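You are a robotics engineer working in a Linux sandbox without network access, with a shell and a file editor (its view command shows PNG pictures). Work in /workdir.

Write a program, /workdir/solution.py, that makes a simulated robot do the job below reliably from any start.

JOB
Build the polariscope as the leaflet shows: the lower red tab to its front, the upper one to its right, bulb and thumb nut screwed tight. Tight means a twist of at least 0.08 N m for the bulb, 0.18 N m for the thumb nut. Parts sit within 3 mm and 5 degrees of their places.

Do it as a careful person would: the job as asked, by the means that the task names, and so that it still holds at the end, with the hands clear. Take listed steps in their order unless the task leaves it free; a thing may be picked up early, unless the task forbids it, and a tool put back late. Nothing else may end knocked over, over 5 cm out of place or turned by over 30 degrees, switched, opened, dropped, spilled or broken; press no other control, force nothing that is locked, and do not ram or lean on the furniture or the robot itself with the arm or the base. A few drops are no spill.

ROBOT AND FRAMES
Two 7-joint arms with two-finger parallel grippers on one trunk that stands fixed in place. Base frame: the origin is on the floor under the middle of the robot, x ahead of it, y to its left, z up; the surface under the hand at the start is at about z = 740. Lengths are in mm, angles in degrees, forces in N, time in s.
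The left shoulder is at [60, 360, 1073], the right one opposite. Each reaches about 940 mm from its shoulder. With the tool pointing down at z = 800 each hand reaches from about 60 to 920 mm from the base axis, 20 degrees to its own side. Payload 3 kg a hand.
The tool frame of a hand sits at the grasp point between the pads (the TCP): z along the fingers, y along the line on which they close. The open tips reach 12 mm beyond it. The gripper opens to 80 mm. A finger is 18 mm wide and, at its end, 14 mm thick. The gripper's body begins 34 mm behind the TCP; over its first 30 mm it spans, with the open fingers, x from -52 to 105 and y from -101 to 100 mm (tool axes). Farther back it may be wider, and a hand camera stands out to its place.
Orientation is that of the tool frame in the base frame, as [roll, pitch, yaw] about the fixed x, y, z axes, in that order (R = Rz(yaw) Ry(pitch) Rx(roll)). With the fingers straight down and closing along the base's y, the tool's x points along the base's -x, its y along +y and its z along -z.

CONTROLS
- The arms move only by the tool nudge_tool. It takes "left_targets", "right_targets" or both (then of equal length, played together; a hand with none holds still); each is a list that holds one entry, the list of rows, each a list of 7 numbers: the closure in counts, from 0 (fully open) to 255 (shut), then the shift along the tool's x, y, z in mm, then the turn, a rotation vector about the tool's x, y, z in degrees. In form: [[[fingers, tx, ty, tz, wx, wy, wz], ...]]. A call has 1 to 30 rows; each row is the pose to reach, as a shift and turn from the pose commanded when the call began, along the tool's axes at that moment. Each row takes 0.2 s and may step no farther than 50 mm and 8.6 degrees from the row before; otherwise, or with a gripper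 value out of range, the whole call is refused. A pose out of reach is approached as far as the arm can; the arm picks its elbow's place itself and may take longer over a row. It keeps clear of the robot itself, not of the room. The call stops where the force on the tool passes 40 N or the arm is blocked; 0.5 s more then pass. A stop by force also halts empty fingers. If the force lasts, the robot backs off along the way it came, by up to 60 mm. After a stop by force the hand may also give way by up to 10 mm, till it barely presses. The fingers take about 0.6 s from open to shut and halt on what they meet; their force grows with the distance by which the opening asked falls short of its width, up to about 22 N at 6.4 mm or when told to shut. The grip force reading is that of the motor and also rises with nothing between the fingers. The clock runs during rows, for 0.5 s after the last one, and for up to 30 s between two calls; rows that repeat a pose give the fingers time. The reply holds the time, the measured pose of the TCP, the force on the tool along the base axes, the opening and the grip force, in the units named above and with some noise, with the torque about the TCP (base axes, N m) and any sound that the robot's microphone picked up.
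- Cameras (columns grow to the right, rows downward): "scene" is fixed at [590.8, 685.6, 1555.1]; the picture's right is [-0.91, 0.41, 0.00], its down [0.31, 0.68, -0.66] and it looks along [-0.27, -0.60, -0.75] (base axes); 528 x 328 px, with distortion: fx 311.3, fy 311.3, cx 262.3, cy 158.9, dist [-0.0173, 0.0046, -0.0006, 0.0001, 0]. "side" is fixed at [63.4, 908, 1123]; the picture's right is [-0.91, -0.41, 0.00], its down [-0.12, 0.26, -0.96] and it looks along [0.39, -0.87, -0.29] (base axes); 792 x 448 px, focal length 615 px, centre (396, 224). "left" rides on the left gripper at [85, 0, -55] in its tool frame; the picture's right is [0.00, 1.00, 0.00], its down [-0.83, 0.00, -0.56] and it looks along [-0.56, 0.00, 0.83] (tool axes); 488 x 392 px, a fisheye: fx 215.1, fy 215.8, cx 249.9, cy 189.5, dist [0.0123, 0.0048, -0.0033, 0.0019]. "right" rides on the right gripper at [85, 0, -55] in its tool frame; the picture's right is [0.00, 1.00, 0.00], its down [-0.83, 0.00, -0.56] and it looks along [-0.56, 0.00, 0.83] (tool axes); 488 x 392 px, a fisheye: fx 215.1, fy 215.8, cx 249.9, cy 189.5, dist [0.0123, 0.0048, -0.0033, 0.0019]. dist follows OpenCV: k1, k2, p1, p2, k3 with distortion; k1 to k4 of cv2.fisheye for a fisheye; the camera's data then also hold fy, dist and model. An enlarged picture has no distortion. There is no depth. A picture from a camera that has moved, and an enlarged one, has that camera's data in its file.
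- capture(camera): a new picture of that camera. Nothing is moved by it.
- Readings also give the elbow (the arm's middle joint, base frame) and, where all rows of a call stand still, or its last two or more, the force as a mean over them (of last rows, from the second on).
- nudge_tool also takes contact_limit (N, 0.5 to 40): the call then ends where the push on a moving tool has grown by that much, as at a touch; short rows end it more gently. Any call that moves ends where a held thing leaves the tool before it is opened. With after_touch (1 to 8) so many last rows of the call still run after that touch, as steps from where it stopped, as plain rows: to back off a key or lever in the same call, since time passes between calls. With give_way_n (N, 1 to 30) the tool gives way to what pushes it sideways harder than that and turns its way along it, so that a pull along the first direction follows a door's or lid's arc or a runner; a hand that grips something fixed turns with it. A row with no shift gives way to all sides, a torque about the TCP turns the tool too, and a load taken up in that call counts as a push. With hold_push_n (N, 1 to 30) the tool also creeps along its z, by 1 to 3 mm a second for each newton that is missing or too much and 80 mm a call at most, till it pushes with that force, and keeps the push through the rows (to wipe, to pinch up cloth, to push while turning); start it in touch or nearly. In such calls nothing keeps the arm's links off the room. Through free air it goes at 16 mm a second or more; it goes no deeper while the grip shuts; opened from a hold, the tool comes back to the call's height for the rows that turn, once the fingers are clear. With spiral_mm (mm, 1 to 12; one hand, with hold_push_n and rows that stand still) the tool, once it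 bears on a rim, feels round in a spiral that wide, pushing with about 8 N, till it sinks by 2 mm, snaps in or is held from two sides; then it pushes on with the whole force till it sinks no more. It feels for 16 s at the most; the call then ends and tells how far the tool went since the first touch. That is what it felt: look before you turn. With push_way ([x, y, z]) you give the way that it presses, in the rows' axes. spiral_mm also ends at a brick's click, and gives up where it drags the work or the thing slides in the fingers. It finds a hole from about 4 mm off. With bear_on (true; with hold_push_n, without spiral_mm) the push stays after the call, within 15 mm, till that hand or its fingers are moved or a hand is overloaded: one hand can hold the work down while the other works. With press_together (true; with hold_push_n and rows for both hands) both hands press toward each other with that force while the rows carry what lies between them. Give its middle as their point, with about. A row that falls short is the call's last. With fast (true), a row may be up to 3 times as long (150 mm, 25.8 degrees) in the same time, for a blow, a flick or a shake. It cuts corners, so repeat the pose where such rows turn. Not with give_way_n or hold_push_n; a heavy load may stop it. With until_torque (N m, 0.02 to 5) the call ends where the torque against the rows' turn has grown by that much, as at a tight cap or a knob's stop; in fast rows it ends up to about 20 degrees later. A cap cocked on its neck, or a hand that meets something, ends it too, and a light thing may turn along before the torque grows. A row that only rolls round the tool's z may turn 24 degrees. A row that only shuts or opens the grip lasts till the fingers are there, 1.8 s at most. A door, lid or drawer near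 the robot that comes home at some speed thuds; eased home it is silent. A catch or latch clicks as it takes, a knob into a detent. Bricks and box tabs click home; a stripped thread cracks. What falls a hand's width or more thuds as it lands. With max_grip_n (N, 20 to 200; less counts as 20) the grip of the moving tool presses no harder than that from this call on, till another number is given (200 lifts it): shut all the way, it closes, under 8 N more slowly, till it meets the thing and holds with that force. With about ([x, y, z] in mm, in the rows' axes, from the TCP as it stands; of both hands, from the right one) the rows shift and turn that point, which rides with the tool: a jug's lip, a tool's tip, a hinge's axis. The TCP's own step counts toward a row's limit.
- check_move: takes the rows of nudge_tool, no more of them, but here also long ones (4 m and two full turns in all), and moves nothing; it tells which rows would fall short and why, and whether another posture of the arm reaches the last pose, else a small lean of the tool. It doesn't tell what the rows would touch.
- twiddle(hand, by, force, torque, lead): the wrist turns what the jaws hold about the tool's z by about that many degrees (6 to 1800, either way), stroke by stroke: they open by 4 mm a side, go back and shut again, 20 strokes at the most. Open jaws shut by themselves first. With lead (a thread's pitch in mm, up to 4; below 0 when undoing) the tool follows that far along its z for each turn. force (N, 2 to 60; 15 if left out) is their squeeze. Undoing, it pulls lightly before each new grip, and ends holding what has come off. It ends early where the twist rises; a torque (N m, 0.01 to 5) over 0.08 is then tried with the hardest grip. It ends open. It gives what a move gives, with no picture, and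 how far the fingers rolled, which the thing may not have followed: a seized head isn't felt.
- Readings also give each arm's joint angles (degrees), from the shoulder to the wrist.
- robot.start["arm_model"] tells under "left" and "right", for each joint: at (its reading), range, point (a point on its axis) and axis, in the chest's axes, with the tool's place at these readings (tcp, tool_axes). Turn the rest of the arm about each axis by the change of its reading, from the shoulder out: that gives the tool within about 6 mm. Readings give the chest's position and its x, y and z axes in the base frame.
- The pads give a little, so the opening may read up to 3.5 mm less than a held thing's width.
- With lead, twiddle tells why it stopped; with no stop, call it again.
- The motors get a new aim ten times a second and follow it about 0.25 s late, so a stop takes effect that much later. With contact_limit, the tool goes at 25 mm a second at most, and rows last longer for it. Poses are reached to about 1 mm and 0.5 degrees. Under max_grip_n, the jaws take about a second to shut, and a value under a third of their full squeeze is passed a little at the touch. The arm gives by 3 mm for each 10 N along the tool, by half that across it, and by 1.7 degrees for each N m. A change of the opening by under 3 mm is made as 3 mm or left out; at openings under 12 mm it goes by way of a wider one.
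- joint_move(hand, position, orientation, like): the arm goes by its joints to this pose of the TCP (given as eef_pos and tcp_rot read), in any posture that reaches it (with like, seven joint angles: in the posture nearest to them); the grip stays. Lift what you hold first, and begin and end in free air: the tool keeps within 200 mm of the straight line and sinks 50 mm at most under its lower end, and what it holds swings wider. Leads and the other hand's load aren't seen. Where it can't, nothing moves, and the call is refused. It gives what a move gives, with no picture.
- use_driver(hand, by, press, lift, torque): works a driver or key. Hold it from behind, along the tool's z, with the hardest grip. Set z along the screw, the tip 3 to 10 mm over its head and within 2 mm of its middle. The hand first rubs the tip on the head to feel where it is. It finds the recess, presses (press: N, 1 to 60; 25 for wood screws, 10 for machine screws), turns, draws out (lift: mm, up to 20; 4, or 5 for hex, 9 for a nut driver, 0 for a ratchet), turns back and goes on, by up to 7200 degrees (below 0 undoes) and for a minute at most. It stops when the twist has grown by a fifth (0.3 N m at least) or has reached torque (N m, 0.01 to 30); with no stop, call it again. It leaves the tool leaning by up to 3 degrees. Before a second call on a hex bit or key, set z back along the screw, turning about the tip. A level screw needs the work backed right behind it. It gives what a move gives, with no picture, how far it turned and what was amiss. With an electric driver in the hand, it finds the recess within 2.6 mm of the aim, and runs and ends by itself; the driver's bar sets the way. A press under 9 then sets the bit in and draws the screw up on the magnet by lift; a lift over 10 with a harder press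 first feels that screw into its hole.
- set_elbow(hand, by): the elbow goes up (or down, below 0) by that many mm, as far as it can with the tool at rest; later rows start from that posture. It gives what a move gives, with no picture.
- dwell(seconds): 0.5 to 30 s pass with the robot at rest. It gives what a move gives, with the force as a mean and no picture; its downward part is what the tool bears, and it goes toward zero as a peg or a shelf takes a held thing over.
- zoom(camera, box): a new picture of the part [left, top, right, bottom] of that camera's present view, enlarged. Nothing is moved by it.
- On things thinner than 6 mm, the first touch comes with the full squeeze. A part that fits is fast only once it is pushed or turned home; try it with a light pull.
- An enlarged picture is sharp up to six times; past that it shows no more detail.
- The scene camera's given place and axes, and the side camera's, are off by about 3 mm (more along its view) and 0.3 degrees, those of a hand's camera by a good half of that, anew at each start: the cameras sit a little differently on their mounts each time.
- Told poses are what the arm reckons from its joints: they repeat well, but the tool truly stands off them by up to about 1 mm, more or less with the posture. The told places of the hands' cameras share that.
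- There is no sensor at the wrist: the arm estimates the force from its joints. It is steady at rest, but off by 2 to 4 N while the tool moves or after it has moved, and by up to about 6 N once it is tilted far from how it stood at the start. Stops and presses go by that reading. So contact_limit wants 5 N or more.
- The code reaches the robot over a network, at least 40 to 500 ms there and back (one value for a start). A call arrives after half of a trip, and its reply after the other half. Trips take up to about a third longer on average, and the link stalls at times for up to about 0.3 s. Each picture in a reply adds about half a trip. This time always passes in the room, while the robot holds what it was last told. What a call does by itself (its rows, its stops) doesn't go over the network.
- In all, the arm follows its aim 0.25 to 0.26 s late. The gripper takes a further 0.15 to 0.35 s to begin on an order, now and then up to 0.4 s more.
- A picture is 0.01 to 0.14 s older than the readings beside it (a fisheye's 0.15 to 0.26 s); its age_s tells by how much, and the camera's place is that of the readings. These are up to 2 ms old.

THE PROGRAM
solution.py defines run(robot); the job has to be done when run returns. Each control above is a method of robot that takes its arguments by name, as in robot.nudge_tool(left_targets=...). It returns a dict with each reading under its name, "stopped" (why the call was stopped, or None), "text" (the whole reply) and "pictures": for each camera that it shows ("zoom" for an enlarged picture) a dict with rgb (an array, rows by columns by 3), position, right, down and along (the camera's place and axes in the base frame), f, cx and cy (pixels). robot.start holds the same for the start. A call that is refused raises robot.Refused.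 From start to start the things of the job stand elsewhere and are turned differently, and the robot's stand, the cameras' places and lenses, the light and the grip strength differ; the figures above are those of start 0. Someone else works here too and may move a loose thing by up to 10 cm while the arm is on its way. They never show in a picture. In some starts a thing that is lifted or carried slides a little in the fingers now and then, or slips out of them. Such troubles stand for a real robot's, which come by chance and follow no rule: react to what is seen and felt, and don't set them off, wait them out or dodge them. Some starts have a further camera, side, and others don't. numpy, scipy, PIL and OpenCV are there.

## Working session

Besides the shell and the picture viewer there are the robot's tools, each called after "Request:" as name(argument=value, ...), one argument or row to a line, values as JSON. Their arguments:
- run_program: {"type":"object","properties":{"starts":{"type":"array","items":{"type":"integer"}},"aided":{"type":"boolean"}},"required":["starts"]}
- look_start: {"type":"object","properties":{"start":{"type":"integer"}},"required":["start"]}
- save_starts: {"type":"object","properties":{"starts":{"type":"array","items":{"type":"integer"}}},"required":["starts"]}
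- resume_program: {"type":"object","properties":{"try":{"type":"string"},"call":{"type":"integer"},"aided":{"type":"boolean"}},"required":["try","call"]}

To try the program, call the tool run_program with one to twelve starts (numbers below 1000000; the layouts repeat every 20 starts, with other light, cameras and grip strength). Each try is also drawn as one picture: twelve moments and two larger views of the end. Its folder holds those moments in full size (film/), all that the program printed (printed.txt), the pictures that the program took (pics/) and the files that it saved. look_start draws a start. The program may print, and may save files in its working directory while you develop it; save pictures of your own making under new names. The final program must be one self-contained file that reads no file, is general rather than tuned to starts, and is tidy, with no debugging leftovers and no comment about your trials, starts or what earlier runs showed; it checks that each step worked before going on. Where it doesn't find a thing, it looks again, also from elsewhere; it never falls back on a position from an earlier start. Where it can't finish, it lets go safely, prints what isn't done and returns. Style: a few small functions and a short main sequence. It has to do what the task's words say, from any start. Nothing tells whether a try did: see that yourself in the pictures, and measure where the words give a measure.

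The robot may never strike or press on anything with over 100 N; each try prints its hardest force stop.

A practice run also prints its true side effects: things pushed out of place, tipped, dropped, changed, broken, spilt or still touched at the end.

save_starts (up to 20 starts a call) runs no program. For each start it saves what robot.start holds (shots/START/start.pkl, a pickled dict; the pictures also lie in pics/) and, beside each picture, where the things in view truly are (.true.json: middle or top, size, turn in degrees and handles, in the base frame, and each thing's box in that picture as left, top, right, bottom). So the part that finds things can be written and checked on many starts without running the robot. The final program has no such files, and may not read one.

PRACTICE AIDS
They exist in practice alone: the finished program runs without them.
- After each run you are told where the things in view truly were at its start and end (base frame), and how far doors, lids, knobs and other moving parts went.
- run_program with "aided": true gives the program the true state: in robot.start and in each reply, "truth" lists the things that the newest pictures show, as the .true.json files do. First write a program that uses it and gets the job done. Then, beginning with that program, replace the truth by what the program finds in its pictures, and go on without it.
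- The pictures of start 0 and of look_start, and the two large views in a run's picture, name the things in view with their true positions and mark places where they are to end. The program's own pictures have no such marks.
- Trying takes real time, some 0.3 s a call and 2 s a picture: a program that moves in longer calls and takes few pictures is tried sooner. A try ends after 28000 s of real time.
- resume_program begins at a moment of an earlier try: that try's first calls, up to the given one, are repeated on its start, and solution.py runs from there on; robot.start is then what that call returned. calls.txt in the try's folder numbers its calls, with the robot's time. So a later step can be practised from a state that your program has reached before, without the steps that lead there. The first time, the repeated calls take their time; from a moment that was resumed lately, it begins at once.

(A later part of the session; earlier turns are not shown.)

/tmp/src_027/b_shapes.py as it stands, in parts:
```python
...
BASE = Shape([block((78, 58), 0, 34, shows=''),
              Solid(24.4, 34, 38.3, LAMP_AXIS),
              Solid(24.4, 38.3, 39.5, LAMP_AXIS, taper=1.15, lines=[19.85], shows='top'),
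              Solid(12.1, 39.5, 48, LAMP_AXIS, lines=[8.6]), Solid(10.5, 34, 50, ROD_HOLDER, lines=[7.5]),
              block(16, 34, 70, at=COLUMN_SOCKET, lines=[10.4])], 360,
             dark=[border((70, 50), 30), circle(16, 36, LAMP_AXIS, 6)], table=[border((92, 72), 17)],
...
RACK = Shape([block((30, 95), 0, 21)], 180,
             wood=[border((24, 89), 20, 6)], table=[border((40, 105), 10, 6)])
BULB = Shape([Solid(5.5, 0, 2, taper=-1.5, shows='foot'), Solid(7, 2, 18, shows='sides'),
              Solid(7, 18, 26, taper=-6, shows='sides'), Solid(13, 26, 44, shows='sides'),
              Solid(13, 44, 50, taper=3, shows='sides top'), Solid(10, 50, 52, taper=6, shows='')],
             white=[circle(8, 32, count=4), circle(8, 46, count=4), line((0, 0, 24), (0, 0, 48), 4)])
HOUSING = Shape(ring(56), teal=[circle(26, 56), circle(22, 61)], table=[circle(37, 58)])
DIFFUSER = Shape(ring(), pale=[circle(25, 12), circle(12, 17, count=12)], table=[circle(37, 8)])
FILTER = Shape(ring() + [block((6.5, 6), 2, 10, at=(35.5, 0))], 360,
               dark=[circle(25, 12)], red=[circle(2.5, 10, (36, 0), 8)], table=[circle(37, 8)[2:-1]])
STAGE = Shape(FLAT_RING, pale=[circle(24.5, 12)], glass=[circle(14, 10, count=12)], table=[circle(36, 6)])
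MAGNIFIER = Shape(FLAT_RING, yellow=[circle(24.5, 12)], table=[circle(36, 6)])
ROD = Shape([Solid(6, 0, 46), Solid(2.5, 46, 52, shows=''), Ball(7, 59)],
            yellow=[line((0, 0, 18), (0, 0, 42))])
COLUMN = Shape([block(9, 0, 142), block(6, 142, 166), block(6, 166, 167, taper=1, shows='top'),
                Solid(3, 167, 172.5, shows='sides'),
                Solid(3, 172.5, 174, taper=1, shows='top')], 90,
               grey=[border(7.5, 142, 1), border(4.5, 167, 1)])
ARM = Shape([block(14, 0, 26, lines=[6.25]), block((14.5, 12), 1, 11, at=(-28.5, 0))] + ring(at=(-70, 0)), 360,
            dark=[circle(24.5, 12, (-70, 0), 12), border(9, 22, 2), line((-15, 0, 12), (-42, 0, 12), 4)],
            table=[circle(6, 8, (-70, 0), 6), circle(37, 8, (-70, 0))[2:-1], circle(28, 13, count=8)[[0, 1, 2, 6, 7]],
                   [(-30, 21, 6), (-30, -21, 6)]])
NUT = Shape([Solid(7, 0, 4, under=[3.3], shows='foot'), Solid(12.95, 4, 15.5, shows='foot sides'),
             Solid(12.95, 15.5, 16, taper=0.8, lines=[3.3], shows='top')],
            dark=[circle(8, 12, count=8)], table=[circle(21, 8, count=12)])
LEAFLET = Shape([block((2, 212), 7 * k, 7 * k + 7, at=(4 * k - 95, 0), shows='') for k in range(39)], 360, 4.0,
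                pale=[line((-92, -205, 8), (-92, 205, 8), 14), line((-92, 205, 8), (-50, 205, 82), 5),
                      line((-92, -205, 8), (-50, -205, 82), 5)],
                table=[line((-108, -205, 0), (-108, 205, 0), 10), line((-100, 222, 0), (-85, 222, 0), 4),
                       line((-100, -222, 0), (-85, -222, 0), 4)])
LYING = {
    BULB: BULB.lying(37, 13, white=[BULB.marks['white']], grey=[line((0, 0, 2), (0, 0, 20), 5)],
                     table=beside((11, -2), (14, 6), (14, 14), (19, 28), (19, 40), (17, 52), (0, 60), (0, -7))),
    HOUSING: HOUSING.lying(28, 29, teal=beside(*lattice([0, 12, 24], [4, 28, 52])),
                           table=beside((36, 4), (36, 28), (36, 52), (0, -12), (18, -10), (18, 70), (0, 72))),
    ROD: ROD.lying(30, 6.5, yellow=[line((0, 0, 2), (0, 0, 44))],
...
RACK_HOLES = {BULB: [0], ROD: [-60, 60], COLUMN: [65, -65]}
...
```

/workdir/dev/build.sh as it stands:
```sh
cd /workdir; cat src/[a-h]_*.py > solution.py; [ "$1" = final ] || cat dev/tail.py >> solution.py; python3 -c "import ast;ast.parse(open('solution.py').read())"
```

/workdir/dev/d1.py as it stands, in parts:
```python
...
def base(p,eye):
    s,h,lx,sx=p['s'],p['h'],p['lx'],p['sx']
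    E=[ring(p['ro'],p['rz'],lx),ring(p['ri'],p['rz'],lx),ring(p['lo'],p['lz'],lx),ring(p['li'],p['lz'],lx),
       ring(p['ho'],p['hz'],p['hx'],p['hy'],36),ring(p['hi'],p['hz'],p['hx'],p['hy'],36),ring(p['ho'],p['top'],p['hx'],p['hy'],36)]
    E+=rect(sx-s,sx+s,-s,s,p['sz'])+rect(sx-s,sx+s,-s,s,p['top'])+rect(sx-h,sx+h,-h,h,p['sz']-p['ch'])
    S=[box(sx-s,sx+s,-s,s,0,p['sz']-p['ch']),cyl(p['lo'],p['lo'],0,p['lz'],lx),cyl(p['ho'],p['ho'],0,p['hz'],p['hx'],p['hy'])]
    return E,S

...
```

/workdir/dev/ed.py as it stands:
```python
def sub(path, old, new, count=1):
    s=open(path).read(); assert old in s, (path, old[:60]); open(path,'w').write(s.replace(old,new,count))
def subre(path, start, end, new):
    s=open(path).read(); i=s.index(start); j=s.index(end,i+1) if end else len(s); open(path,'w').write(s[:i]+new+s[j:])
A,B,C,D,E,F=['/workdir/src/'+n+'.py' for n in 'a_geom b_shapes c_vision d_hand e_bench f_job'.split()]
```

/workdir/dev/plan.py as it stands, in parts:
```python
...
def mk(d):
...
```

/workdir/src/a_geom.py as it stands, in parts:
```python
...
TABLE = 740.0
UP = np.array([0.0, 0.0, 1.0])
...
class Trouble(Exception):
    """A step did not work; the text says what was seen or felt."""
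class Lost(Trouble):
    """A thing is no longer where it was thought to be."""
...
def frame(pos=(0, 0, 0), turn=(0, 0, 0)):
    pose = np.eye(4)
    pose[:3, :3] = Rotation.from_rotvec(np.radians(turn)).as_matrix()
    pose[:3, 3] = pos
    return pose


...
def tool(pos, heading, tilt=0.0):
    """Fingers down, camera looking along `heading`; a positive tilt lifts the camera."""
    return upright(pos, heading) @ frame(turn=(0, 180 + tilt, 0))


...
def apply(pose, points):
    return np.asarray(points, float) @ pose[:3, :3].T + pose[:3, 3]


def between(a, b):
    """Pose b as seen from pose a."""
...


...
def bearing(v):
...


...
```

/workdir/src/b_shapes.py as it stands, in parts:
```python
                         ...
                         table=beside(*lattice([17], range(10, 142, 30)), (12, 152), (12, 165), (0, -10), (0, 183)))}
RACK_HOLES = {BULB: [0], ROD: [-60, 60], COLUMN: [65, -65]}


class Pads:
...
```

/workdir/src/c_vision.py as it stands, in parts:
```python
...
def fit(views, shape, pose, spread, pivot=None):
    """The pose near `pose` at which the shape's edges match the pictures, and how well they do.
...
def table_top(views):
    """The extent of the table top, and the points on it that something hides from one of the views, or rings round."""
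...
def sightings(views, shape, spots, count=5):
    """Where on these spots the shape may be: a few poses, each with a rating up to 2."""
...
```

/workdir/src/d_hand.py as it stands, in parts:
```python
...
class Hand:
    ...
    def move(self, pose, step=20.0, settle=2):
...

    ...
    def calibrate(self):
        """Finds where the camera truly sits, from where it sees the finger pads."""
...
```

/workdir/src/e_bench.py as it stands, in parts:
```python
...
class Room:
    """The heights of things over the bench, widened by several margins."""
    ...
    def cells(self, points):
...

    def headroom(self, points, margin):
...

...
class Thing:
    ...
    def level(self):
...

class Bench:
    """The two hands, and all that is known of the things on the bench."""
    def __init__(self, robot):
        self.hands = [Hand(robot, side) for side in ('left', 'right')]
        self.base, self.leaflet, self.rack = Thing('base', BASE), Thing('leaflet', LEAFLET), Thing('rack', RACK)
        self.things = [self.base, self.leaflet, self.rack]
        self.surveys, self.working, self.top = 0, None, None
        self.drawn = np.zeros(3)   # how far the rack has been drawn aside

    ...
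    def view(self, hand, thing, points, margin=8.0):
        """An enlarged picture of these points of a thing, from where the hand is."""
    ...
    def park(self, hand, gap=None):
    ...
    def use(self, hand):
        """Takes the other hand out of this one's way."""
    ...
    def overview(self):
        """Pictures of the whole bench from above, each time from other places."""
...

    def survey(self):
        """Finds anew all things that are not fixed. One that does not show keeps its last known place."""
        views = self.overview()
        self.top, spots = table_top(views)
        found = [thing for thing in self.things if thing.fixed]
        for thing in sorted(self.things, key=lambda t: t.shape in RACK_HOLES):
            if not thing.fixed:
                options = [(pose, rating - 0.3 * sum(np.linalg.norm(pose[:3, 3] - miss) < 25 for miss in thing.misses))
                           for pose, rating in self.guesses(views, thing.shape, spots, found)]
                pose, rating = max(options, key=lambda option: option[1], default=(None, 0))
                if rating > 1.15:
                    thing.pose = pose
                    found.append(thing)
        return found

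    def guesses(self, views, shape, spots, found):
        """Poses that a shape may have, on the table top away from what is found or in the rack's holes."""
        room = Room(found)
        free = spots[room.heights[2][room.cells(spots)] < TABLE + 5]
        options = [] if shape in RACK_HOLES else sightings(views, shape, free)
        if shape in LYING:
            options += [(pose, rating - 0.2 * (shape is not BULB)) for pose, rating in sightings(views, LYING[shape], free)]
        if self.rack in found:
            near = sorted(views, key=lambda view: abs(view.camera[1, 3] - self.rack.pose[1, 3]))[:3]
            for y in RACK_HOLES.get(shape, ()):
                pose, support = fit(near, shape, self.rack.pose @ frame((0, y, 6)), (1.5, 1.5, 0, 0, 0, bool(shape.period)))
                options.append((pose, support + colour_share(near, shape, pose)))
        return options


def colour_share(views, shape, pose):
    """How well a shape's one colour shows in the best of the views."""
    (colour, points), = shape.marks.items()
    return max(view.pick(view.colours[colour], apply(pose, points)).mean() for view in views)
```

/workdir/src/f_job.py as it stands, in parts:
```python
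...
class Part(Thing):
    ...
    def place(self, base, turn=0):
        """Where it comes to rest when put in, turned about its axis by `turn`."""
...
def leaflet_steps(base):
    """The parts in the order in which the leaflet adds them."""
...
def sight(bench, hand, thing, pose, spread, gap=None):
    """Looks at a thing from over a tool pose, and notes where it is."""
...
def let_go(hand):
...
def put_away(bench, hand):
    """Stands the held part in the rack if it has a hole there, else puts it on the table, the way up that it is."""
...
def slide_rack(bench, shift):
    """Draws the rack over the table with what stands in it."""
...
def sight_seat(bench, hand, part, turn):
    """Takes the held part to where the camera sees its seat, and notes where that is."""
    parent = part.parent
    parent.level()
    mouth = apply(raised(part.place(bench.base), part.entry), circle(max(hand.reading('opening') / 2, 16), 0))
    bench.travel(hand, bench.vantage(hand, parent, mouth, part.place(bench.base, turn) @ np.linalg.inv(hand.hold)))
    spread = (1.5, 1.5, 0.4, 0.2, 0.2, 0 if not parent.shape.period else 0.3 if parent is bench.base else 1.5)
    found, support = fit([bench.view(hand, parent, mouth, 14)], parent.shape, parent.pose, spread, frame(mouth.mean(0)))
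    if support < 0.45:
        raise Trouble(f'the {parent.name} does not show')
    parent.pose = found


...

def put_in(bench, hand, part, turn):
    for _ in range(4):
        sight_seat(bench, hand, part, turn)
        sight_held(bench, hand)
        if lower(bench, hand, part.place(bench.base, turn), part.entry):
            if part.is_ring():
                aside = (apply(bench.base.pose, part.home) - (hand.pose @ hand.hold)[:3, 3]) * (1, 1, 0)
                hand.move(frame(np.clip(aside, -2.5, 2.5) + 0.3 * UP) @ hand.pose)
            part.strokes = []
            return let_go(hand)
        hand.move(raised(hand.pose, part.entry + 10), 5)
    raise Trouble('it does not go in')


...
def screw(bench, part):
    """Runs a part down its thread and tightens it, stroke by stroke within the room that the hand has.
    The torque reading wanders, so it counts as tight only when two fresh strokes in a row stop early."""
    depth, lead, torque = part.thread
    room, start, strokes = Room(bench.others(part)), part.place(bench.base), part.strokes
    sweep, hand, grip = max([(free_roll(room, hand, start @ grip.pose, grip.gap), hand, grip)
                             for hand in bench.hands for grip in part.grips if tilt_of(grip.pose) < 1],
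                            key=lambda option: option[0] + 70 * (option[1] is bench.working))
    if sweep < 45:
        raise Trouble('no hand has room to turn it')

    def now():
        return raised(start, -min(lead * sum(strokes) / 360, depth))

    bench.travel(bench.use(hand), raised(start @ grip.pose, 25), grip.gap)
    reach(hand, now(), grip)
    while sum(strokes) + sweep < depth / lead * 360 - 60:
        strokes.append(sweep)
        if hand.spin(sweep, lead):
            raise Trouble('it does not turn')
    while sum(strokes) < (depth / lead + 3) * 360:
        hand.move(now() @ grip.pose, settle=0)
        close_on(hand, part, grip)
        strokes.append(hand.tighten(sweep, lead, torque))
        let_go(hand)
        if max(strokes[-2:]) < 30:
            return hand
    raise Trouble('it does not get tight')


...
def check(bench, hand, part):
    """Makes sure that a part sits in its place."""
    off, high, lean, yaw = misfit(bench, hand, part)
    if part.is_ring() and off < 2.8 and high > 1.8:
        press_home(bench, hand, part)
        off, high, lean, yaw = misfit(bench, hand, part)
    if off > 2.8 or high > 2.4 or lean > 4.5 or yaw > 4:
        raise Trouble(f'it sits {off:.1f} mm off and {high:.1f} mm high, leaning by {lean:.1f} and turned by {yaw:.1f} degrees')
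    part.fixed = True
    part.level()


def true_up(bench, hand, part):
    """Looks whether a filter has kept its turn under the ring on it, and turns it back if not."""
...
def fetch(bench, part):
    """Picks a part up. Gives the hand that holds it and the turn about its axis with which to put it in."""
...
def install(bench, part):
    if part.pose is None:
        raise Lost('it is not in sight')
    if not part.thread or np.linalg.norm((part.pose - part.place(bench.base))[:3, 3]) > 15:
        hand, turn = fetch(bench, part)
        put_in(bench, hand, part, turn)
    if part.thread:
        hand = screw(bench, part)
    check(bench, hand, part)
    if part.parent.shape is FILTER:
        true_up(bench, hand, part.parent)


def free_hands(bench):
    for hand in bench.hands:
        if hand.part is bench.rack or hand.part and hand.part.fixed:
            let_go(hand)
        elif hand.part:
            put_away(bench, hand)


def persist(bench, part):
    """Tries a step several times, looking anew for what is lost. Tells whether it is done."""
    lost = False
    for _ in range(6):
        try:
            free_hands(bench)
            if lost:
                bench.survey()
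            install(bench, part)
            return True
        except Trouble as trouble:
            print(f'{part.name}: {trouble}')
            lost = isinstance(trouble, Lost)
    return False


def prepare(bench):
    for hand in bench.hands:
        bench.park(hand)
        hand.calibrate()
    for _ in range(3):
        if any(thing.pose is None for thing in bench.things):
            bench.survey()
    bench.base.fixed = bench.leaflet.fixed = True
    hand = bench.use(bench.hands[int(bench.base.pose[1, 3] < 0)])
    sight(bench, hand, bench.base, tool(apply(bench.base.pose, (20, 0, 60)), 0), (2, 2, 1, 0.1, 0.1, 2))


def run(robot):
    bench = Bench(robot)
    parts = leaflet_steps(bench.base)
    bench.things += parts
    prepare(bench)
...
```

```bash
cd /workdir && python3 - <<'EOF'
import sys; sys.path.insert(0,'dev')
from ed import *
subre(E,'    def survey(self)','def colour_share','''    def survey(self):
        """Finds anew all things that are not fixed. One that does not show keeps its last known place."""
        views = self.overview()
        self.top, spots = table_top(views)
        found = [thing for thing in self.things if thing.fixed]
        for thing in sorted(self.things, key=lambda thing: PLAINEST_FIRST.index(thing.shape)):
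            if not thing.fixed:
                options = [(rating - self.doubt(thing, pose), pose)
                           for pose, rating in self.guesses(views, thing.shape, spots, found)]
                rating, pose = max(options, key=first, default=(0, None))
                if rating > 1.12:
                    thing.pose = pose
                    found.append(thing)

    def doubt(self, thing, pose):
        """What speaks against a place: a close look that found nothing there, or its distance from the robot."""
        misses = sum(np.linalg.norm(pose[:3, 3] - miss) < 25 for miss in thing.misses)
        return 0.3 * misses + max(np.linalg.norm(pose[:2, 3]) - 750, 0) / 600 * (thing is not self.leaflet)

    def guesses(self, views, shape, spots, found):
        """Poses that a shape may have, on the table top away from what is found or in the rack's empty holes."""
        room = Room(found)
        free = spots[room.heights[2][room.cells(spots)] < TABLE + 5]
        options = [] if shape in RACK_HOLES else sightings(views, shape, free)
        if shape in LYING:
            options += [(pose, rating - 0.2 * (shape is not BULB)) for pose, rating in sightings(views, LYING[shape], free)]
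        if self.rack in found:
            near = sorted(views, key=lambda view: abs(view.camera[1, 3] - self.rack.pose[1, 3]))[:3]
            for hole in [self.rack.pose @ frame((0, y, 6)) for y in RACK_HOLES.get(shape, ())]:
                if room.headroom(apply(hole, [30 * UP]), 8) > 0:
                    pose, support = fit(near, shape, hole, (1.5, 1.5, 0, 0, 0, bool(shape.period)))
                    options.append((pose, support + colour_share(near, shape, pose)))
        return options


''')
sub(B,'RACK_HOLES = {BULB: [0], ROD: [-60, 60], COLUMN: [65, -65]}\n','''RACK_HOLES = {BULB: [0], ROD: [-60, 60], COLUMN: [65, -65]}
PLAINEST_FIRST = [BASE, LEAFLET, RACK, HOUSING, MAGNIFIER, STAGE, FILTER, ARM, DIFFUSER, NUT, COLUMN, BULB, ROD]
''')
sub(E,'''        self.hands = [Hand''','''        self.robot = robot
        self.hands = [Hand''')
subre(F,'def free_hands',None,'''def free_hands(bench):
    for hand in bench.hands:
        if hand.part is bench.rack or hand.part and hand.part.fixed:
            let_go(hand)
        elif hand.part:
            put_away(bench, hand)


def persist(bench, step, *parts):
    """Tries a step several times, looking anew for what is lost. Tells whether it is done."""
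    lost = False
    for _ in range(7):
        try:
            free_hands(bench)
            if lost:
                bench.survey()
            step(bench, *parts)
            return True
        except (Trouble, bench.robot.Refused) as trouble:
            print(f'{parts[0].name if parts else step.__name__}: {trouble}')
            lost = isinstance(trouble, Lost)
    return False


def prepare(bench):
    """Sets the cameras right and finds the things on the bench."""
    for hand in bench.hands:
        bench.park(hand)
        if not hand.calibrate():
            hand.move(frame((80, 0, 0)) @ hand.pose)
            hand.calibrate()
    for _ in range(3):
        if any(thing.pose is None for thing in bench.things):
            bench.survey()
    for thing in (bench.base, bench.leaflet, bench.rack):
        if thing.pose is None:
            raise Lost(f'the {thing.name} is not in sight')
    bench.leaflet.fixed = True
    hand = bench.use(bench.hands[int(bench.base.pose[1, 3] < 0)])
    sight(bench, hand, bench.base, tool(apply(bench.base.pose, (20, 0, 60)), 0), (2, 2, 1, 0.1, 0.1, 2))


def finish(bench):
    slide_rack(bench, -bench.drawn)
    for hand in bench.hands:
        bench.park(hand)


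def run(robot):
    bench = Bench(robot)
    parts = leaflet_steps(bench.base)
    bench.things += parts
    done = list(takewhile(lambda part: persist(bench, install, part), parts)) if persist(bench, prepare) else []
    persist(bench, finish)
    if len(done) < len(parts):
        print('Not done:', ', '.join(part.name for part in parts[len(done):]))
''')
sub(F,'''    part.fixed = True
    part.level()''','''    part.fixed = part.parent.fixed = True
    part.level()''')
sub(F,"        raise Trouble(f'the {parent.name} does not show')","        raise Lost(f'the {parent.name} is not where it was')")
sub(F,'''    if part.parent.shape is FILTER:
        true_up(bench, hand, part.parent)
''','''    if part.parent.shape is FILTER:
        true_up(bench, hand, part.parent)
    slide_rack(bench, -bench.drawn)
''')
EOF
sed -n '/^def install/,/^def free_hands/p' src/f_job.py; sh dev/build.sh; (python3 dev/svall.py '022*' '023*' '024_start1*' > /tmp/sv1.txt 2>&1 &) ; python3 dev/svall.py '025*' '021*' '024_start[67]' > /tmp/sv2.txt 2>&1; cat /tmp/sv1.txt /tmp/sv2.txt | sed 's/leaflet [0-9./]*//'
```

```text
def install(bench, part):
    if part.pose is None:
        raise Lost('it is not in sight')
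    if not part.thread or np.linalg.norm((part.pose - part.place(bench.base))[:3, 3]) > 15:
        hand, turn = fetch(bench, part)
        put_in(bench, hand, part, turn)
    if part.thread:
        hand = screw(bench, part)
    check(bench, hand, part)
    if part.parent.shape is FILTER:
        true_up(bench, hand, part.parent)
    slide_rack(bench, -bench.drawn)


def free_hands(bench):
022_start0 15s 
022_start10 14s 
023_start2 14s 
023_start3 15s  | bulb 1.52/1.40
023_start4 15s 
023_start5 16s 
023_start6 16s 
023_start7 15s  | column 1.40/1.22
024_start11 15s 
024_start12 15s 
025_start13 15s 
025_start14 15s  | bulb 1.51/1.28
025_start15 14s 
025_start16 14s !! | bulb 1.59/1.38
025_start18 15s 
025_start19 19s 
025_start4 16s 
025_start9 16s  | bulb 1.52/1.46
021_start17 14s  | bulb 1.47/1.35
024_start6 15s 
024_start7 13s  | column 1.43/1.21
```

```bash
cd /workdir && python3 - <<'EOF'
import sys; sys.path.insert(0,'dev')
from ed import *
subre(F,'def install','def free_hands','''def install(bench, part):
    if part.pose is None:
        raise Lost('it is not in sight')
    if not part.fixed:
        if not part.thread or np.linalg.norm((part.pose - part.place(bench.base))[:3, 3]) > 15:
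            put_in(bench, *fetch(bench, part))
        if part.thread:
            screw(bench, part)
        check(bench, bench.working, part)
    if part.parent.shape is FILTER:
        true_up(bench, bench.working, part.parent)
    slide_rack(bench, -bench.drawn)


''')
sub(F,'''def put_in(bench, hand, part, turn):
''','''def put_in(bench, hand, turn):
    part = hand.part
''')
sub(F,'''        if max(strokes[-2:]) < 30:
            return hand
''','''        if max(strokes[-2:]) < 30:
            return
''')
EOF
sh dev/build.sh; python3 - <<'EOF'
import sys; sys.path.insert(0,'dev')
from show import *
for d in sorted(glob.glob('runs/02[2-5]*')):
    b,_=mk(RUNS[int(d.split('start')[1])%20]); p=[e for e in log(d) if e['kind']=='survey'][0]['poses']['leaflet']
    e=between(b.leaflet.pose,p); print(d[9:],e[:2,3].round(),round(bearing(e[:3,0])),end=' | ')
EOF
```

```text
start0 [-1.  7.] -1 | start10 [ 2. -5.] -1 | start2 [-1. -1.] 0 | start3 [1. 5.] -1 | start4 [-3.  2.] 0 | start5 [-2. -1.] 1 | start6 [-2. -1.] 0 | start7 [-1. -2.] 0 | start11 [2. 4.] -1 | start12 [-1. -1.] 0 | start2 [-1. -1.] 0 | start4 [-0. 30.] 0 | start6 [0. 1.] 0 | start7 [-5. -1.] 0 | start8 [-1.  4.] -1 | start9 [0. 4.] -2 | start13 [-3. -3.] 1 | start14 [ 0. -3.] 1 | start15 [-1.  2.] -1 | start16 [  3. -74.] 3 | start18 [-2.  2.] 1 | start19 [-3.  0.] 0 | start4 [-3.  2.] 0 | start9 [ 0. -0.] 1 | 
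```

Request:
run_program(
  starts=[14,13,16,4,19,1,3,5],
  aided=true,
)

```text
start 14: the program ran to its end; ended at 825 s after 320 calls; force stops 0; side effects: none; picture: runs/028_start14/film.png
truly, at the start (base frame, mm): lamp housing middle [590.0, 262.0, 771.0], turned -131.0 degrees; diffuser ring middle [492.0, 271.0, 749.0], turned 50.0 degrees; polarising filter middle [391.0, -18.0, 749.0], turned 176.0 degrees; stage ring middle [619.0, 162.0, 746.0], turned -160.0 degrees; conoscope rod middle [632.0, -352.0, 779.0], turned -92.0 degrees; square column middle [637.0, -227.0, 833.0], turned -92.0 degrees; filter arm middle [601.0, 45.0, 753.0], turned -95.0 degrees; polarising filter middle [673.0, -462.0, 749.0], turned -13.0 degrees; magnifier ring middle [486.0, -226.0, 746.0], turned -151.0 degrees; bulb middle [648.0, -183.0, 753.0], turned 89.0 degrees; thumb nut middle [557.0, -423.0, 748.0], turned -121.0 degrees; parts rack middle [634.0, -292.0, 750.0], turned -92.0 degrees; polariscope base middle [570.0, -80.0, 775.0], turned -90.0 degrees
truly, at the end (base frame, mm): lamp housing middle [545.0, -80.0, 805.0], turned -117.0 degrees; diffuser ring middle [545.0, -81.0, 839.0], turned 20.0 degrees; polarising filter middle [539.0, -81.0, 852.0], turned -89.0 degrees; stage ring middle [545.0, -81.0, 861.0], turned 170.0 degrees; conoscope rod middle [507.0, -123.0, 807.0], turned -75.0 degrees; square column middle [614.0, -80.0, 861.0], turned -90.0 degrees; filter arm middle [571.0, -80.0, 928.0], turned -90.0 degrees; polarising filter middle [544.0, -85.0, 936.0], turned 1.0 degrees; magnifier ring middle [544.0, -78.0, 945.0], turned -151.0 degrees; bulb middle [545.0, -80.0, 801.0], turned -52.0 degrees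; thumb nut middle [613.0, -80.0, 950.0], turned 70.0 degrees; parts rack middle [634.0, -292.0, 750.0], turned -92.0 degrees
bulb: the thumb nut is not where it was

start 13: the program ran to its end; ended at 634 s after 263 calls; force stops 0; side effects: none; picture: runs/028_start13/film.png
truly, at the start (base frame, mm): lamp housing middle [466.0, 97.0, 771.0], turned -32.0 degrees; diffuser ring middle [375.0, 206.0, 749.0], turned -10.0 degrees; polarising filter middle [425.0, -59.0, 749.0], turned -88.0 degrees; stage ring middle [590.0, 100.0, 746.0], turned -125.0 degrees; conoscope rod middle [653.0, -295.0, 779.0], turned -80.0 degrees; square column middle [631.0, -172.0, 833.0], turned -80.0 degrees; filter arm middle [628.0, 274.0, 753.0], turned 127.0 degrees; polarising filter middle [381.0, -399.0, 749.0], turned 154.0 degrees; magnifier ring middle [492.0, -256.0, 746.0], turned -128.0 degrees; bulb middle [642.0, -236.0, 772.0], turned -80.0 degrees; thumb nut middle [628.0, -421.0, 748.0], turned -38.0 degrees; parts rack middle [642.0, -236.0, 750.0], turned -80.0 degrees; polariscope base middle [570.0, -30.0, 775.0], turned -90.0 degrees; leaflet middle [843.0, -93.0, 873.0], turned -94.0 degrees
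truly, at the end (base frame, mm): lamp housing middle [545.0, -30.0, 805.0], turned -47.0 degrees; diffuser ring middle [544.0, -30.0, 839.0], turned -25.0 degrees; polarising filter middle [538.0, -30.0, 851.0], turned -89.0 degrees; stage ring middle [545.0, -30.0, 861.0], turned -95.0 degrees; conoscope rod middle [508.0, -74.0, 807.0], turned 15.0 degrees; square column middle [614.0, -30.0, 861.0], turned -90.0 degrees; filter arm middle [571.0, -30.0, 928.0], turned -90.0 degrees; polarising filter middle [544.0, -36.0, 936.0], turned 0.0 degrees; magnifier ring middle [544.0, -29.0, 945.0], turned -114.0 degrees; bulb middle [545.0, -30.0, 801.0], turned -39.0 degrees; thumb nut middle [613.0, -30.0, 950.0], turned 157.0 degrees; parts rack middle [642.0, -236.0, 750.0], turned -80.0 degrees

start 16: the program ran to its end; ended at 630 s after 273 calls; force stops 0; side effects: none; picture: runs/028_start16/film.png
truly, at the start (base frame, mm): lamp housing middle [570.0, 350.0, 771.0], turned -32.0 degrees; diffuser ring middle [656.0, 205.0, 749.0], turned -36.0 degrees; polarising filter middle [375.0, 69.0, 749.0], turned -88.0 degrees; stage ring middle [462.0, 143.0, 746.0], turned -84.0 degrees; conoscope rod middle [534.0, -319.0, 779.0], turned -71.0 degrees; square column middle [493.0, -201.0, 833.0], turned -71.0 degrees; filter arm middle [408.0, 328.0, 753.0], turned 70.0 degrees; polarising filter middle [347.0, -177.0, 749.0], turned 23.0 degrees; magnifier ring middle [385.0, -74.0, 746.0], turned 162.0 degrees; bulb middle [553.0, -377.0, 753.0], turned -24.0 degrees; thumb nut middle [405.0, -354.0, 748.0], turned -132.0 degrees; parts rack middle [514.0, -263.0, 750.0], turned -71.0 degrees; leaflet middle [775.0, -136.0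, 873.0], turned -79.0 degrees; polariscope base middle [520.0, -30.0, 775.0], turned -90.0 degrees
truly, at the end (base frame, mm): lamp housing middle [495.0, -30.0, 805.0], turned -32.0 degrees; diffuser ring middle [495.0, -30.0, 839.0], turned -66.0 degrees; polarising filter middle [489.0, -30.0, 851.0], turned -91.0 degrees; stage ring middle [495.0, -30.0, 860.0], turned -99.0 degrees; conoscope rod middle [457.0, -73.0, 807.0], turned -135.0 degrees; square column middle [564.0, -30.0, 861.0], turned -90.0 degrees; filter arm middle [520.0, -30.0, 928.0], turned -90.0 degrees; polarising filter middle [493.0, -36.0, 935.0], turned -1.0 degrees; magnifier ring middle [493.0, -29.0, 945.0], turned 147.0 degrees; bulb middle [495.0, -30.0, 801.0], turned -32.0 degrees; thumb nut middle [563.0, -30.0, 950.0], turned -163.0 degrees; parts rack middle [514.0, -263.0, 750.0], turned -71.0 degrees

start 4: the program ran to its end; ended at 801 s after 311 calls; force stops 0; side effects: none; picture: runs/028_start4/film.png
truly, at the start (base frame, mm): lamp housing middle [476.0, -46.0, 771.0], turned 176.0 degrees; diffuser ring middle [418.0, 226.0, 749.0], turned -155.0 degrees; polarising filter middle [508.0, 70.0, 749.0], turned 87.0 degrees; stage ring middle [610.0, 89.0, 746.0], turned -4.0 degrees; conoscope rod middle [647.0, -331.0, 779.0], turned -73.0 degrees; square column middle [609.0, -212.0, 833.0], turned -73.0 degrees; filter arm middle [629.0, 235.0, 753.0], turned -47.0 degrees; polarising filter middle [479.0, -134.0, 749.0], turned -86.0 degrees; magnifier ring middle [678.0, -474.0, 746.0], turned -129.0 degrees; bulb middle [629.0, -274.0, 772.0], turned -73.0 degrees; thumb nut middle [573.0, -500.0, 748.0], turned -2.0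 degrees; parts rack middle [629.0, -274.0, 750.0], turned -73.0 degrees; polariscope base middle [620.0, -80.0, 775.0], turned -90.0 degrees
truly, at the end (base frame, mm): lamp housing middle [595.0, -80.0, 805.0], turned 160.0 degrees; diffuser ring middle [595.0, -80.0, 839.0], turned 175.0 degrees; polarising filter middle [589.0, -79.0, 851.0], turned -91.0 degrees; stage ring middle [595.0, -79.0, 860.0], turned -19.0 degrees; conoscope rod middle [557.0, -123.0, 807.0], turned 21.0 degrees; square column middle [664.0, -80.0, 861.0], turned -90.0 degrees; filter arm middle [621.0, -80.0, 928.0], turned -90.0 degrees; polarising filter middle [594.0, -86.0, 936.0], turned 0.0 degrees; magnifier ring middle [595.0, -79.0, 945.0], turned -83.0 degrees; bulb middle [595.0, -80.0, 801.0], turned -12.0 degrees; thumb nut middle [663.0, -80.0, 950.0], turned -145.0 degrees; parts rack middle [625.0, -284.0, 750.0], turned -75.0 degrees
lamp housing: the lamp housing is not where it was
rod: it does not show in the fingers
rod: the rod is not where it was

start 19: the program ran to its end; ended at 909 s after 384 calls; force stops 0; side effects: none; picture: runs/028_start19/film.png
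truly, at the start (base frame, mm): lamp housing middle [626.0, 204.0, 771.0], turned 173.0 degrees; diffuser ring middle [615.0, 322.0, 749.0], turned 6.0 degrees; polarising filter middle [470.0, -71.0, 749.0], turned 89.0 degrees; stage ring middle [436.0, 206.0, 746.0], turned -69.0 degrees; conoscope rod middle [586.0, -227.0, 779.0], turned -91.0 degrees; square column middle [589.0, -102.0, 833.0], turned -91.0 degrees; filter arm middle [655.0, 470.0, 753.0], turned 11.0 degrees; polarising filter middle [396.0, 82.0, 749.0], turned 179.0 degrees; magnifier ring middle [423.0, -218.0, 746.0], turned -89.0 degrees; bulb middle [661.0, -105.0, 753.0], turned -23.0 degrees; thumb nut middle [519.0, -201.0, 748.0], turned -132.0 degrees; polariscope base middle [570.0, 70.0, 775.0], turned -90.0 degrees; parts rack middle [588.0, -167.0, 750.0], turned -91.0 degrees; leaflet middle [811.0, 58.0, 873.0], turned -90.0 degrees; sample bag middle [892.0, 465.0, 750.0], turned -96.0 degrees
truly, at the end (base frame, mm): lamp housing middle [545.0, 70.0, 805.0], turned 159.0 degrees; diffuser ring middle [545.0, 70.0, 839.0], turned -24.0 degrees; polarising filter middle [495.0, 174.0, 749.0], turned -30.0 degrees; stage ring middle [546.0, 70.0, 860.0], turned -84.0 degrees; conoscope rod middle [508.0, 26.0, 807.0], turned -75.0 degrees; square column middle [614.0, 70.0, 861.0], turned -90.0 degrees; filter arm middle [571.0, 70.0, 929.0], turned -90.0 degrees; polarising filter middle [539.0, 70.0, 851.0], turned -90.0 degrees; magnifier ring middle [499.0, 180.0, 758.0], turned -89.0 degrees; bulb middle [545.0, 70.0, 801.0], turned 19.0 degrees; thumb nut middle [613.0, 70.0, 950.0], turned 80.0 degrees; parts rack middle [589.0, -167.0, 750.0], turned -90.0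 degrees
bulb: the bulb is not where it was
magnifier: it sits 3.1 mm off and 0.3 mm high, leaning by 0.4 and turned by 0.0 degrees
magnifier: the upper filter is not where it was
magnifier: the magnifier is not where it was
magnifier: the magnifier is not where it was
magnifier: the magnifier is not where it was
magnifier: the magnifier is not where it was
magnifier: the magnifier is not where it was
Not done: magnifier

start 1: the program ran to its end; ended at 127 s after 47 calls; force stops 0; side effects: ps bulb is still touched; picture: runs/028_start1/film.png
truly, at the start (base frame, mm): lamp housing middle [507.0, 83.0, 771.0], turned -178.0 degrees; diffuser ring middle [633.0, 203.0, 749.0], turned 134.0 degrees; polarising filter middle [391.0, 125.0, 749.0], turned -14.0 degrees; stage ring middle [289.0, 95.0, 746.0], turned -126.0 degrees; conoscope rod middle [524.0, -345.0, 779.0], turned -98.0 degrees; square column middle [541.0, -221.0, 833.0], turned -98.0 degrees; filter arm middle [408.0, 295.0, 753.0], turned -109.0 degrees; polarising filter middle [326.0, -212.0, 749.0], turned -4.0 degrees; magnifier ring middle [293.0, -23.0, 746.0], turned -103.0 degrees; bulb middle [440.0, -168.0, 753.0], turned 116.0 degrees; thumb nut middle [414.0, -250.0, 748.0], turned -125.0 degrees; parts rack middle [532.0, -285.0, 750.0], turned -98.0 degrees; leaflet middle [710.0, -149.0, 873.0], turned -94.0 degrees; polariscope base middle [470.0, -30.0, 775.0], turned -90.0 degrees; sample bag middle [792.0, 365.0, 750.0], turned -96.0 degrees; sample bag middle [800.0, 490.0, 750.0], turned -83.0 degrees
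truly, at the end (base frame, mm): lamp housing middle [507.0, 83.0, 771.0], turned -178.0 degrees; diffuser ring middle [633.0, 203.0, 749.0], turned 134.0 degrees; polarising filter middle [391.0, 125.0, 749.0], turned -14.0 degrees; stage ring middle [289.0, 95.0, 746.0], turned -126.0 degrees; conoscope rod middle [524.0, -345.0, 779.0], turned -98.0 degrees; square column middle [541.0, -221.0, 833.0], turned -98.0 degrees; filter arm middle [408.0, 295.0, 753.0], turned -109.0 degrees; polarising filter middle [326.0, -212.0, 749.0], turned -4.0 degrees; magnifier ring middle [293.0, -23.0, 746.0], turned -103.0 degrees; bulb middle [494.0, -10.0, 1013.0], turned -55.0 degrees; thumb nut middle [414.0, -250.0, 748.0], turned -125.0 degrees; polariscope base middle [470.0, -30.0, 775.0], turned -90.0 degrees; leaflet middle [710.0, -149.0, 873.0], turned -94.0 degrees; parts rack middle [532.0, -285.0, 750.0], turned -98.0 degrees
bulb: the right arm did not get there (stopped in row 6 (right hand): the arm was blocked; the commanded pose is now the measured one)
bulb: there is no room to put the bulb down
bulb: there is no room to put the bulb down
bulb: there is no room to put the bulb down
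bulb: there is no room to put the bulb down
bulb: there is no room to put the bulb down
bulb: there is no room to put the bulb down
finish: there is no room to put the bulb down
finish: there is no room to put the bulb down
finish: there is no room to put the bulb down
finish: there is no room to put the bulb down
finish: there is no room to put the bulb down
finish: there is no room to put the bulb down
finish: there is no room to put the bulb down
Not done: bulb, lamp housing, diffuser, lower filter, stage, rod, column, filter arm, thumb nut, upper filter, magnifier

start 3: the program ran to its end; ended at 663 s after 274 calls; force stops 0; side effects: none; picture: runs/028_start3/film.png
truly, at the start (base frame, mm): lamp housing middle [712.0, 78.0, 771.0], turned -90.0 degrees; diffuser ring middle [686.0, 216.0, 749.0], turned -24.0 degrees; polarising filter middle [644.0, -10.0, 749.0], turned 173.0 degrees; stage ring middle [443.0, 200.0, 746.0], turned 118.0 degrees; conoscope rod middle [596.0, -425.0, 779.0], turned -74.0 degrees; square column middle [560.0, -305.0, 833.0], turned -74.0 degrees; filter arm middle [342.0, 196.0, 753.0], turned -160.0 degrees; polarising filter middle [539.0, 30.0, 749.0], turned -58.0 degrees; magnifier ring middle [397.0, -419.0, 746.0], turned 168.0 degrees; bulb middle [579.0, -368.0, 772.0], turned -74.0 degrees; thumb nut middle [458.0, -492.0, 748.0], turned -70.0 degrees; polariscope base middle [520.0, -130.0, 775.0], turned -90.0 degrees; parts rack middle [579.0, -368.0, 750.0], turned -74.0 degrees; leaflet middle [799.0, -219.0, 873.0], turned -89.0 degrees; sample bag middle [842.0, 265.0, 750.0], turned -96.0 degrees
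truly, at the end (base frame, mm): lamp housing middle [494.0, -130.0, 805.0], turned -105.0 degrees; diffuser ring middle [494.0, -131.0, 839.0], turned -54.0 degrees; polarising filter middle [494.0, -137.0, 936.0], turned 0.0 degrees; stage ring middle [494.0, -130.0, 860.0], turned 87.0 degrees; conoscope rod middle [457.0, -174.0, 807.0], turned 15.0 degrees; square column middle [563.0, -130.0, 861.0], turned -90.0 degrees; filter arm middle [520.0, -130.0, 928.0], turned -90.0 degrees; polarising filter middle [488.0, -131.0, 851.0], turned -90.0 degrees; magnifier ring middle [494.0, -130.0, 945.0], turned -165.0 degrees; bulb middle [494.0, -130.0, 801.0], turned -41.0 degrees; thumb nut middle [562.0, -130.0, 950.0], turned 142.0 degrees; parts rack middle [579.0, -368.0, 750.0], turned -74.0 degrees; polariscope base middle [519.0, -130.0, 775.0], turned -90.0 degrees
magnifier: the magnifier is not where it was

start 5: the program ran to its end; ended at 793 s after 321 calls; force stops 0; side effects: none; picture: runs/028_start5/film.png
truly, at the start (base frame, mm): lamp housing middle [713.0, 253.0, 771.0], turned 137.0 degrees; diffuser ring middle [485.0, 263.0, 749.0], turned 115.0 degrees; polarising filter middle [540.0, 146.0, 749.0], turned 166.0 degrees; stage ring middle [405.0, 46.0, 746.0], turned -72.0 degrees; conoscope rod middle [615.0, -324.0, 779.0], turned -82.0 degrees; square column middle [597.0, -201.0, 833.0], turned -82.0 degrees; filter arm middle [625.0, 428.0, 753.0], turned 119.0 degrees; polarising filter middle [367.0, -137.0, 749.0], turned -114.0 degrees; magnifier ring middle [425.0, -389.0, 746.0], turned -61.0 degrees; bulb middle [637.0, -126.0, 753.0], turned 25.0 degrees; thumb nut middle [422.0, -294.0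, 748.0], turned 14.0 degrees; parts rack middle [606.0, -265.0, 750.0], turned -82.0 degrees; polariscope base middle [570.0, -30.0, 775.0], turned -90.0 degrees
truly, at the end (base frame, mm): lamp housing middle [544.0, -30.0, 805.0], turned 107.0 degrees; diffuser ring middle [543.0, -30.0, 839.0], turned 85.0 degrees; polarising filter middle [543.0, -37.0, 936.0], turned -1.0 degrees; stage ring middle [544.0, -30.0, 860.0], turned -72.0 degrees; conoscope rod middle [507.0, -73.0, 807.0], turned 16.0 degrees; square column middle [613.0, -30.0, 861.0], turned -90.0 degrees; filter arm middle [570.0, -30.0, 928.0], turned -90.0 degrees; polarising filter middle [537.0, -30.0, 851.0], turned -90.0 degrees; magnifier ring middle [544.0, -30.0, 946.0], turned -30.0 degrees; bulb middle [544.0, -30.0, 801.0], turned -47.0 degrees; thumb nut middle [612.0, -30.0, 950.0], turned -166.0 degrees; parts rack middle [607.0, -265.0, 750.0], turned -82.0 degrees
upper filter: it sits 3.6 mm off and 0.1 mm high, leaning by 0.9 and turned by 1.7 degrees
```

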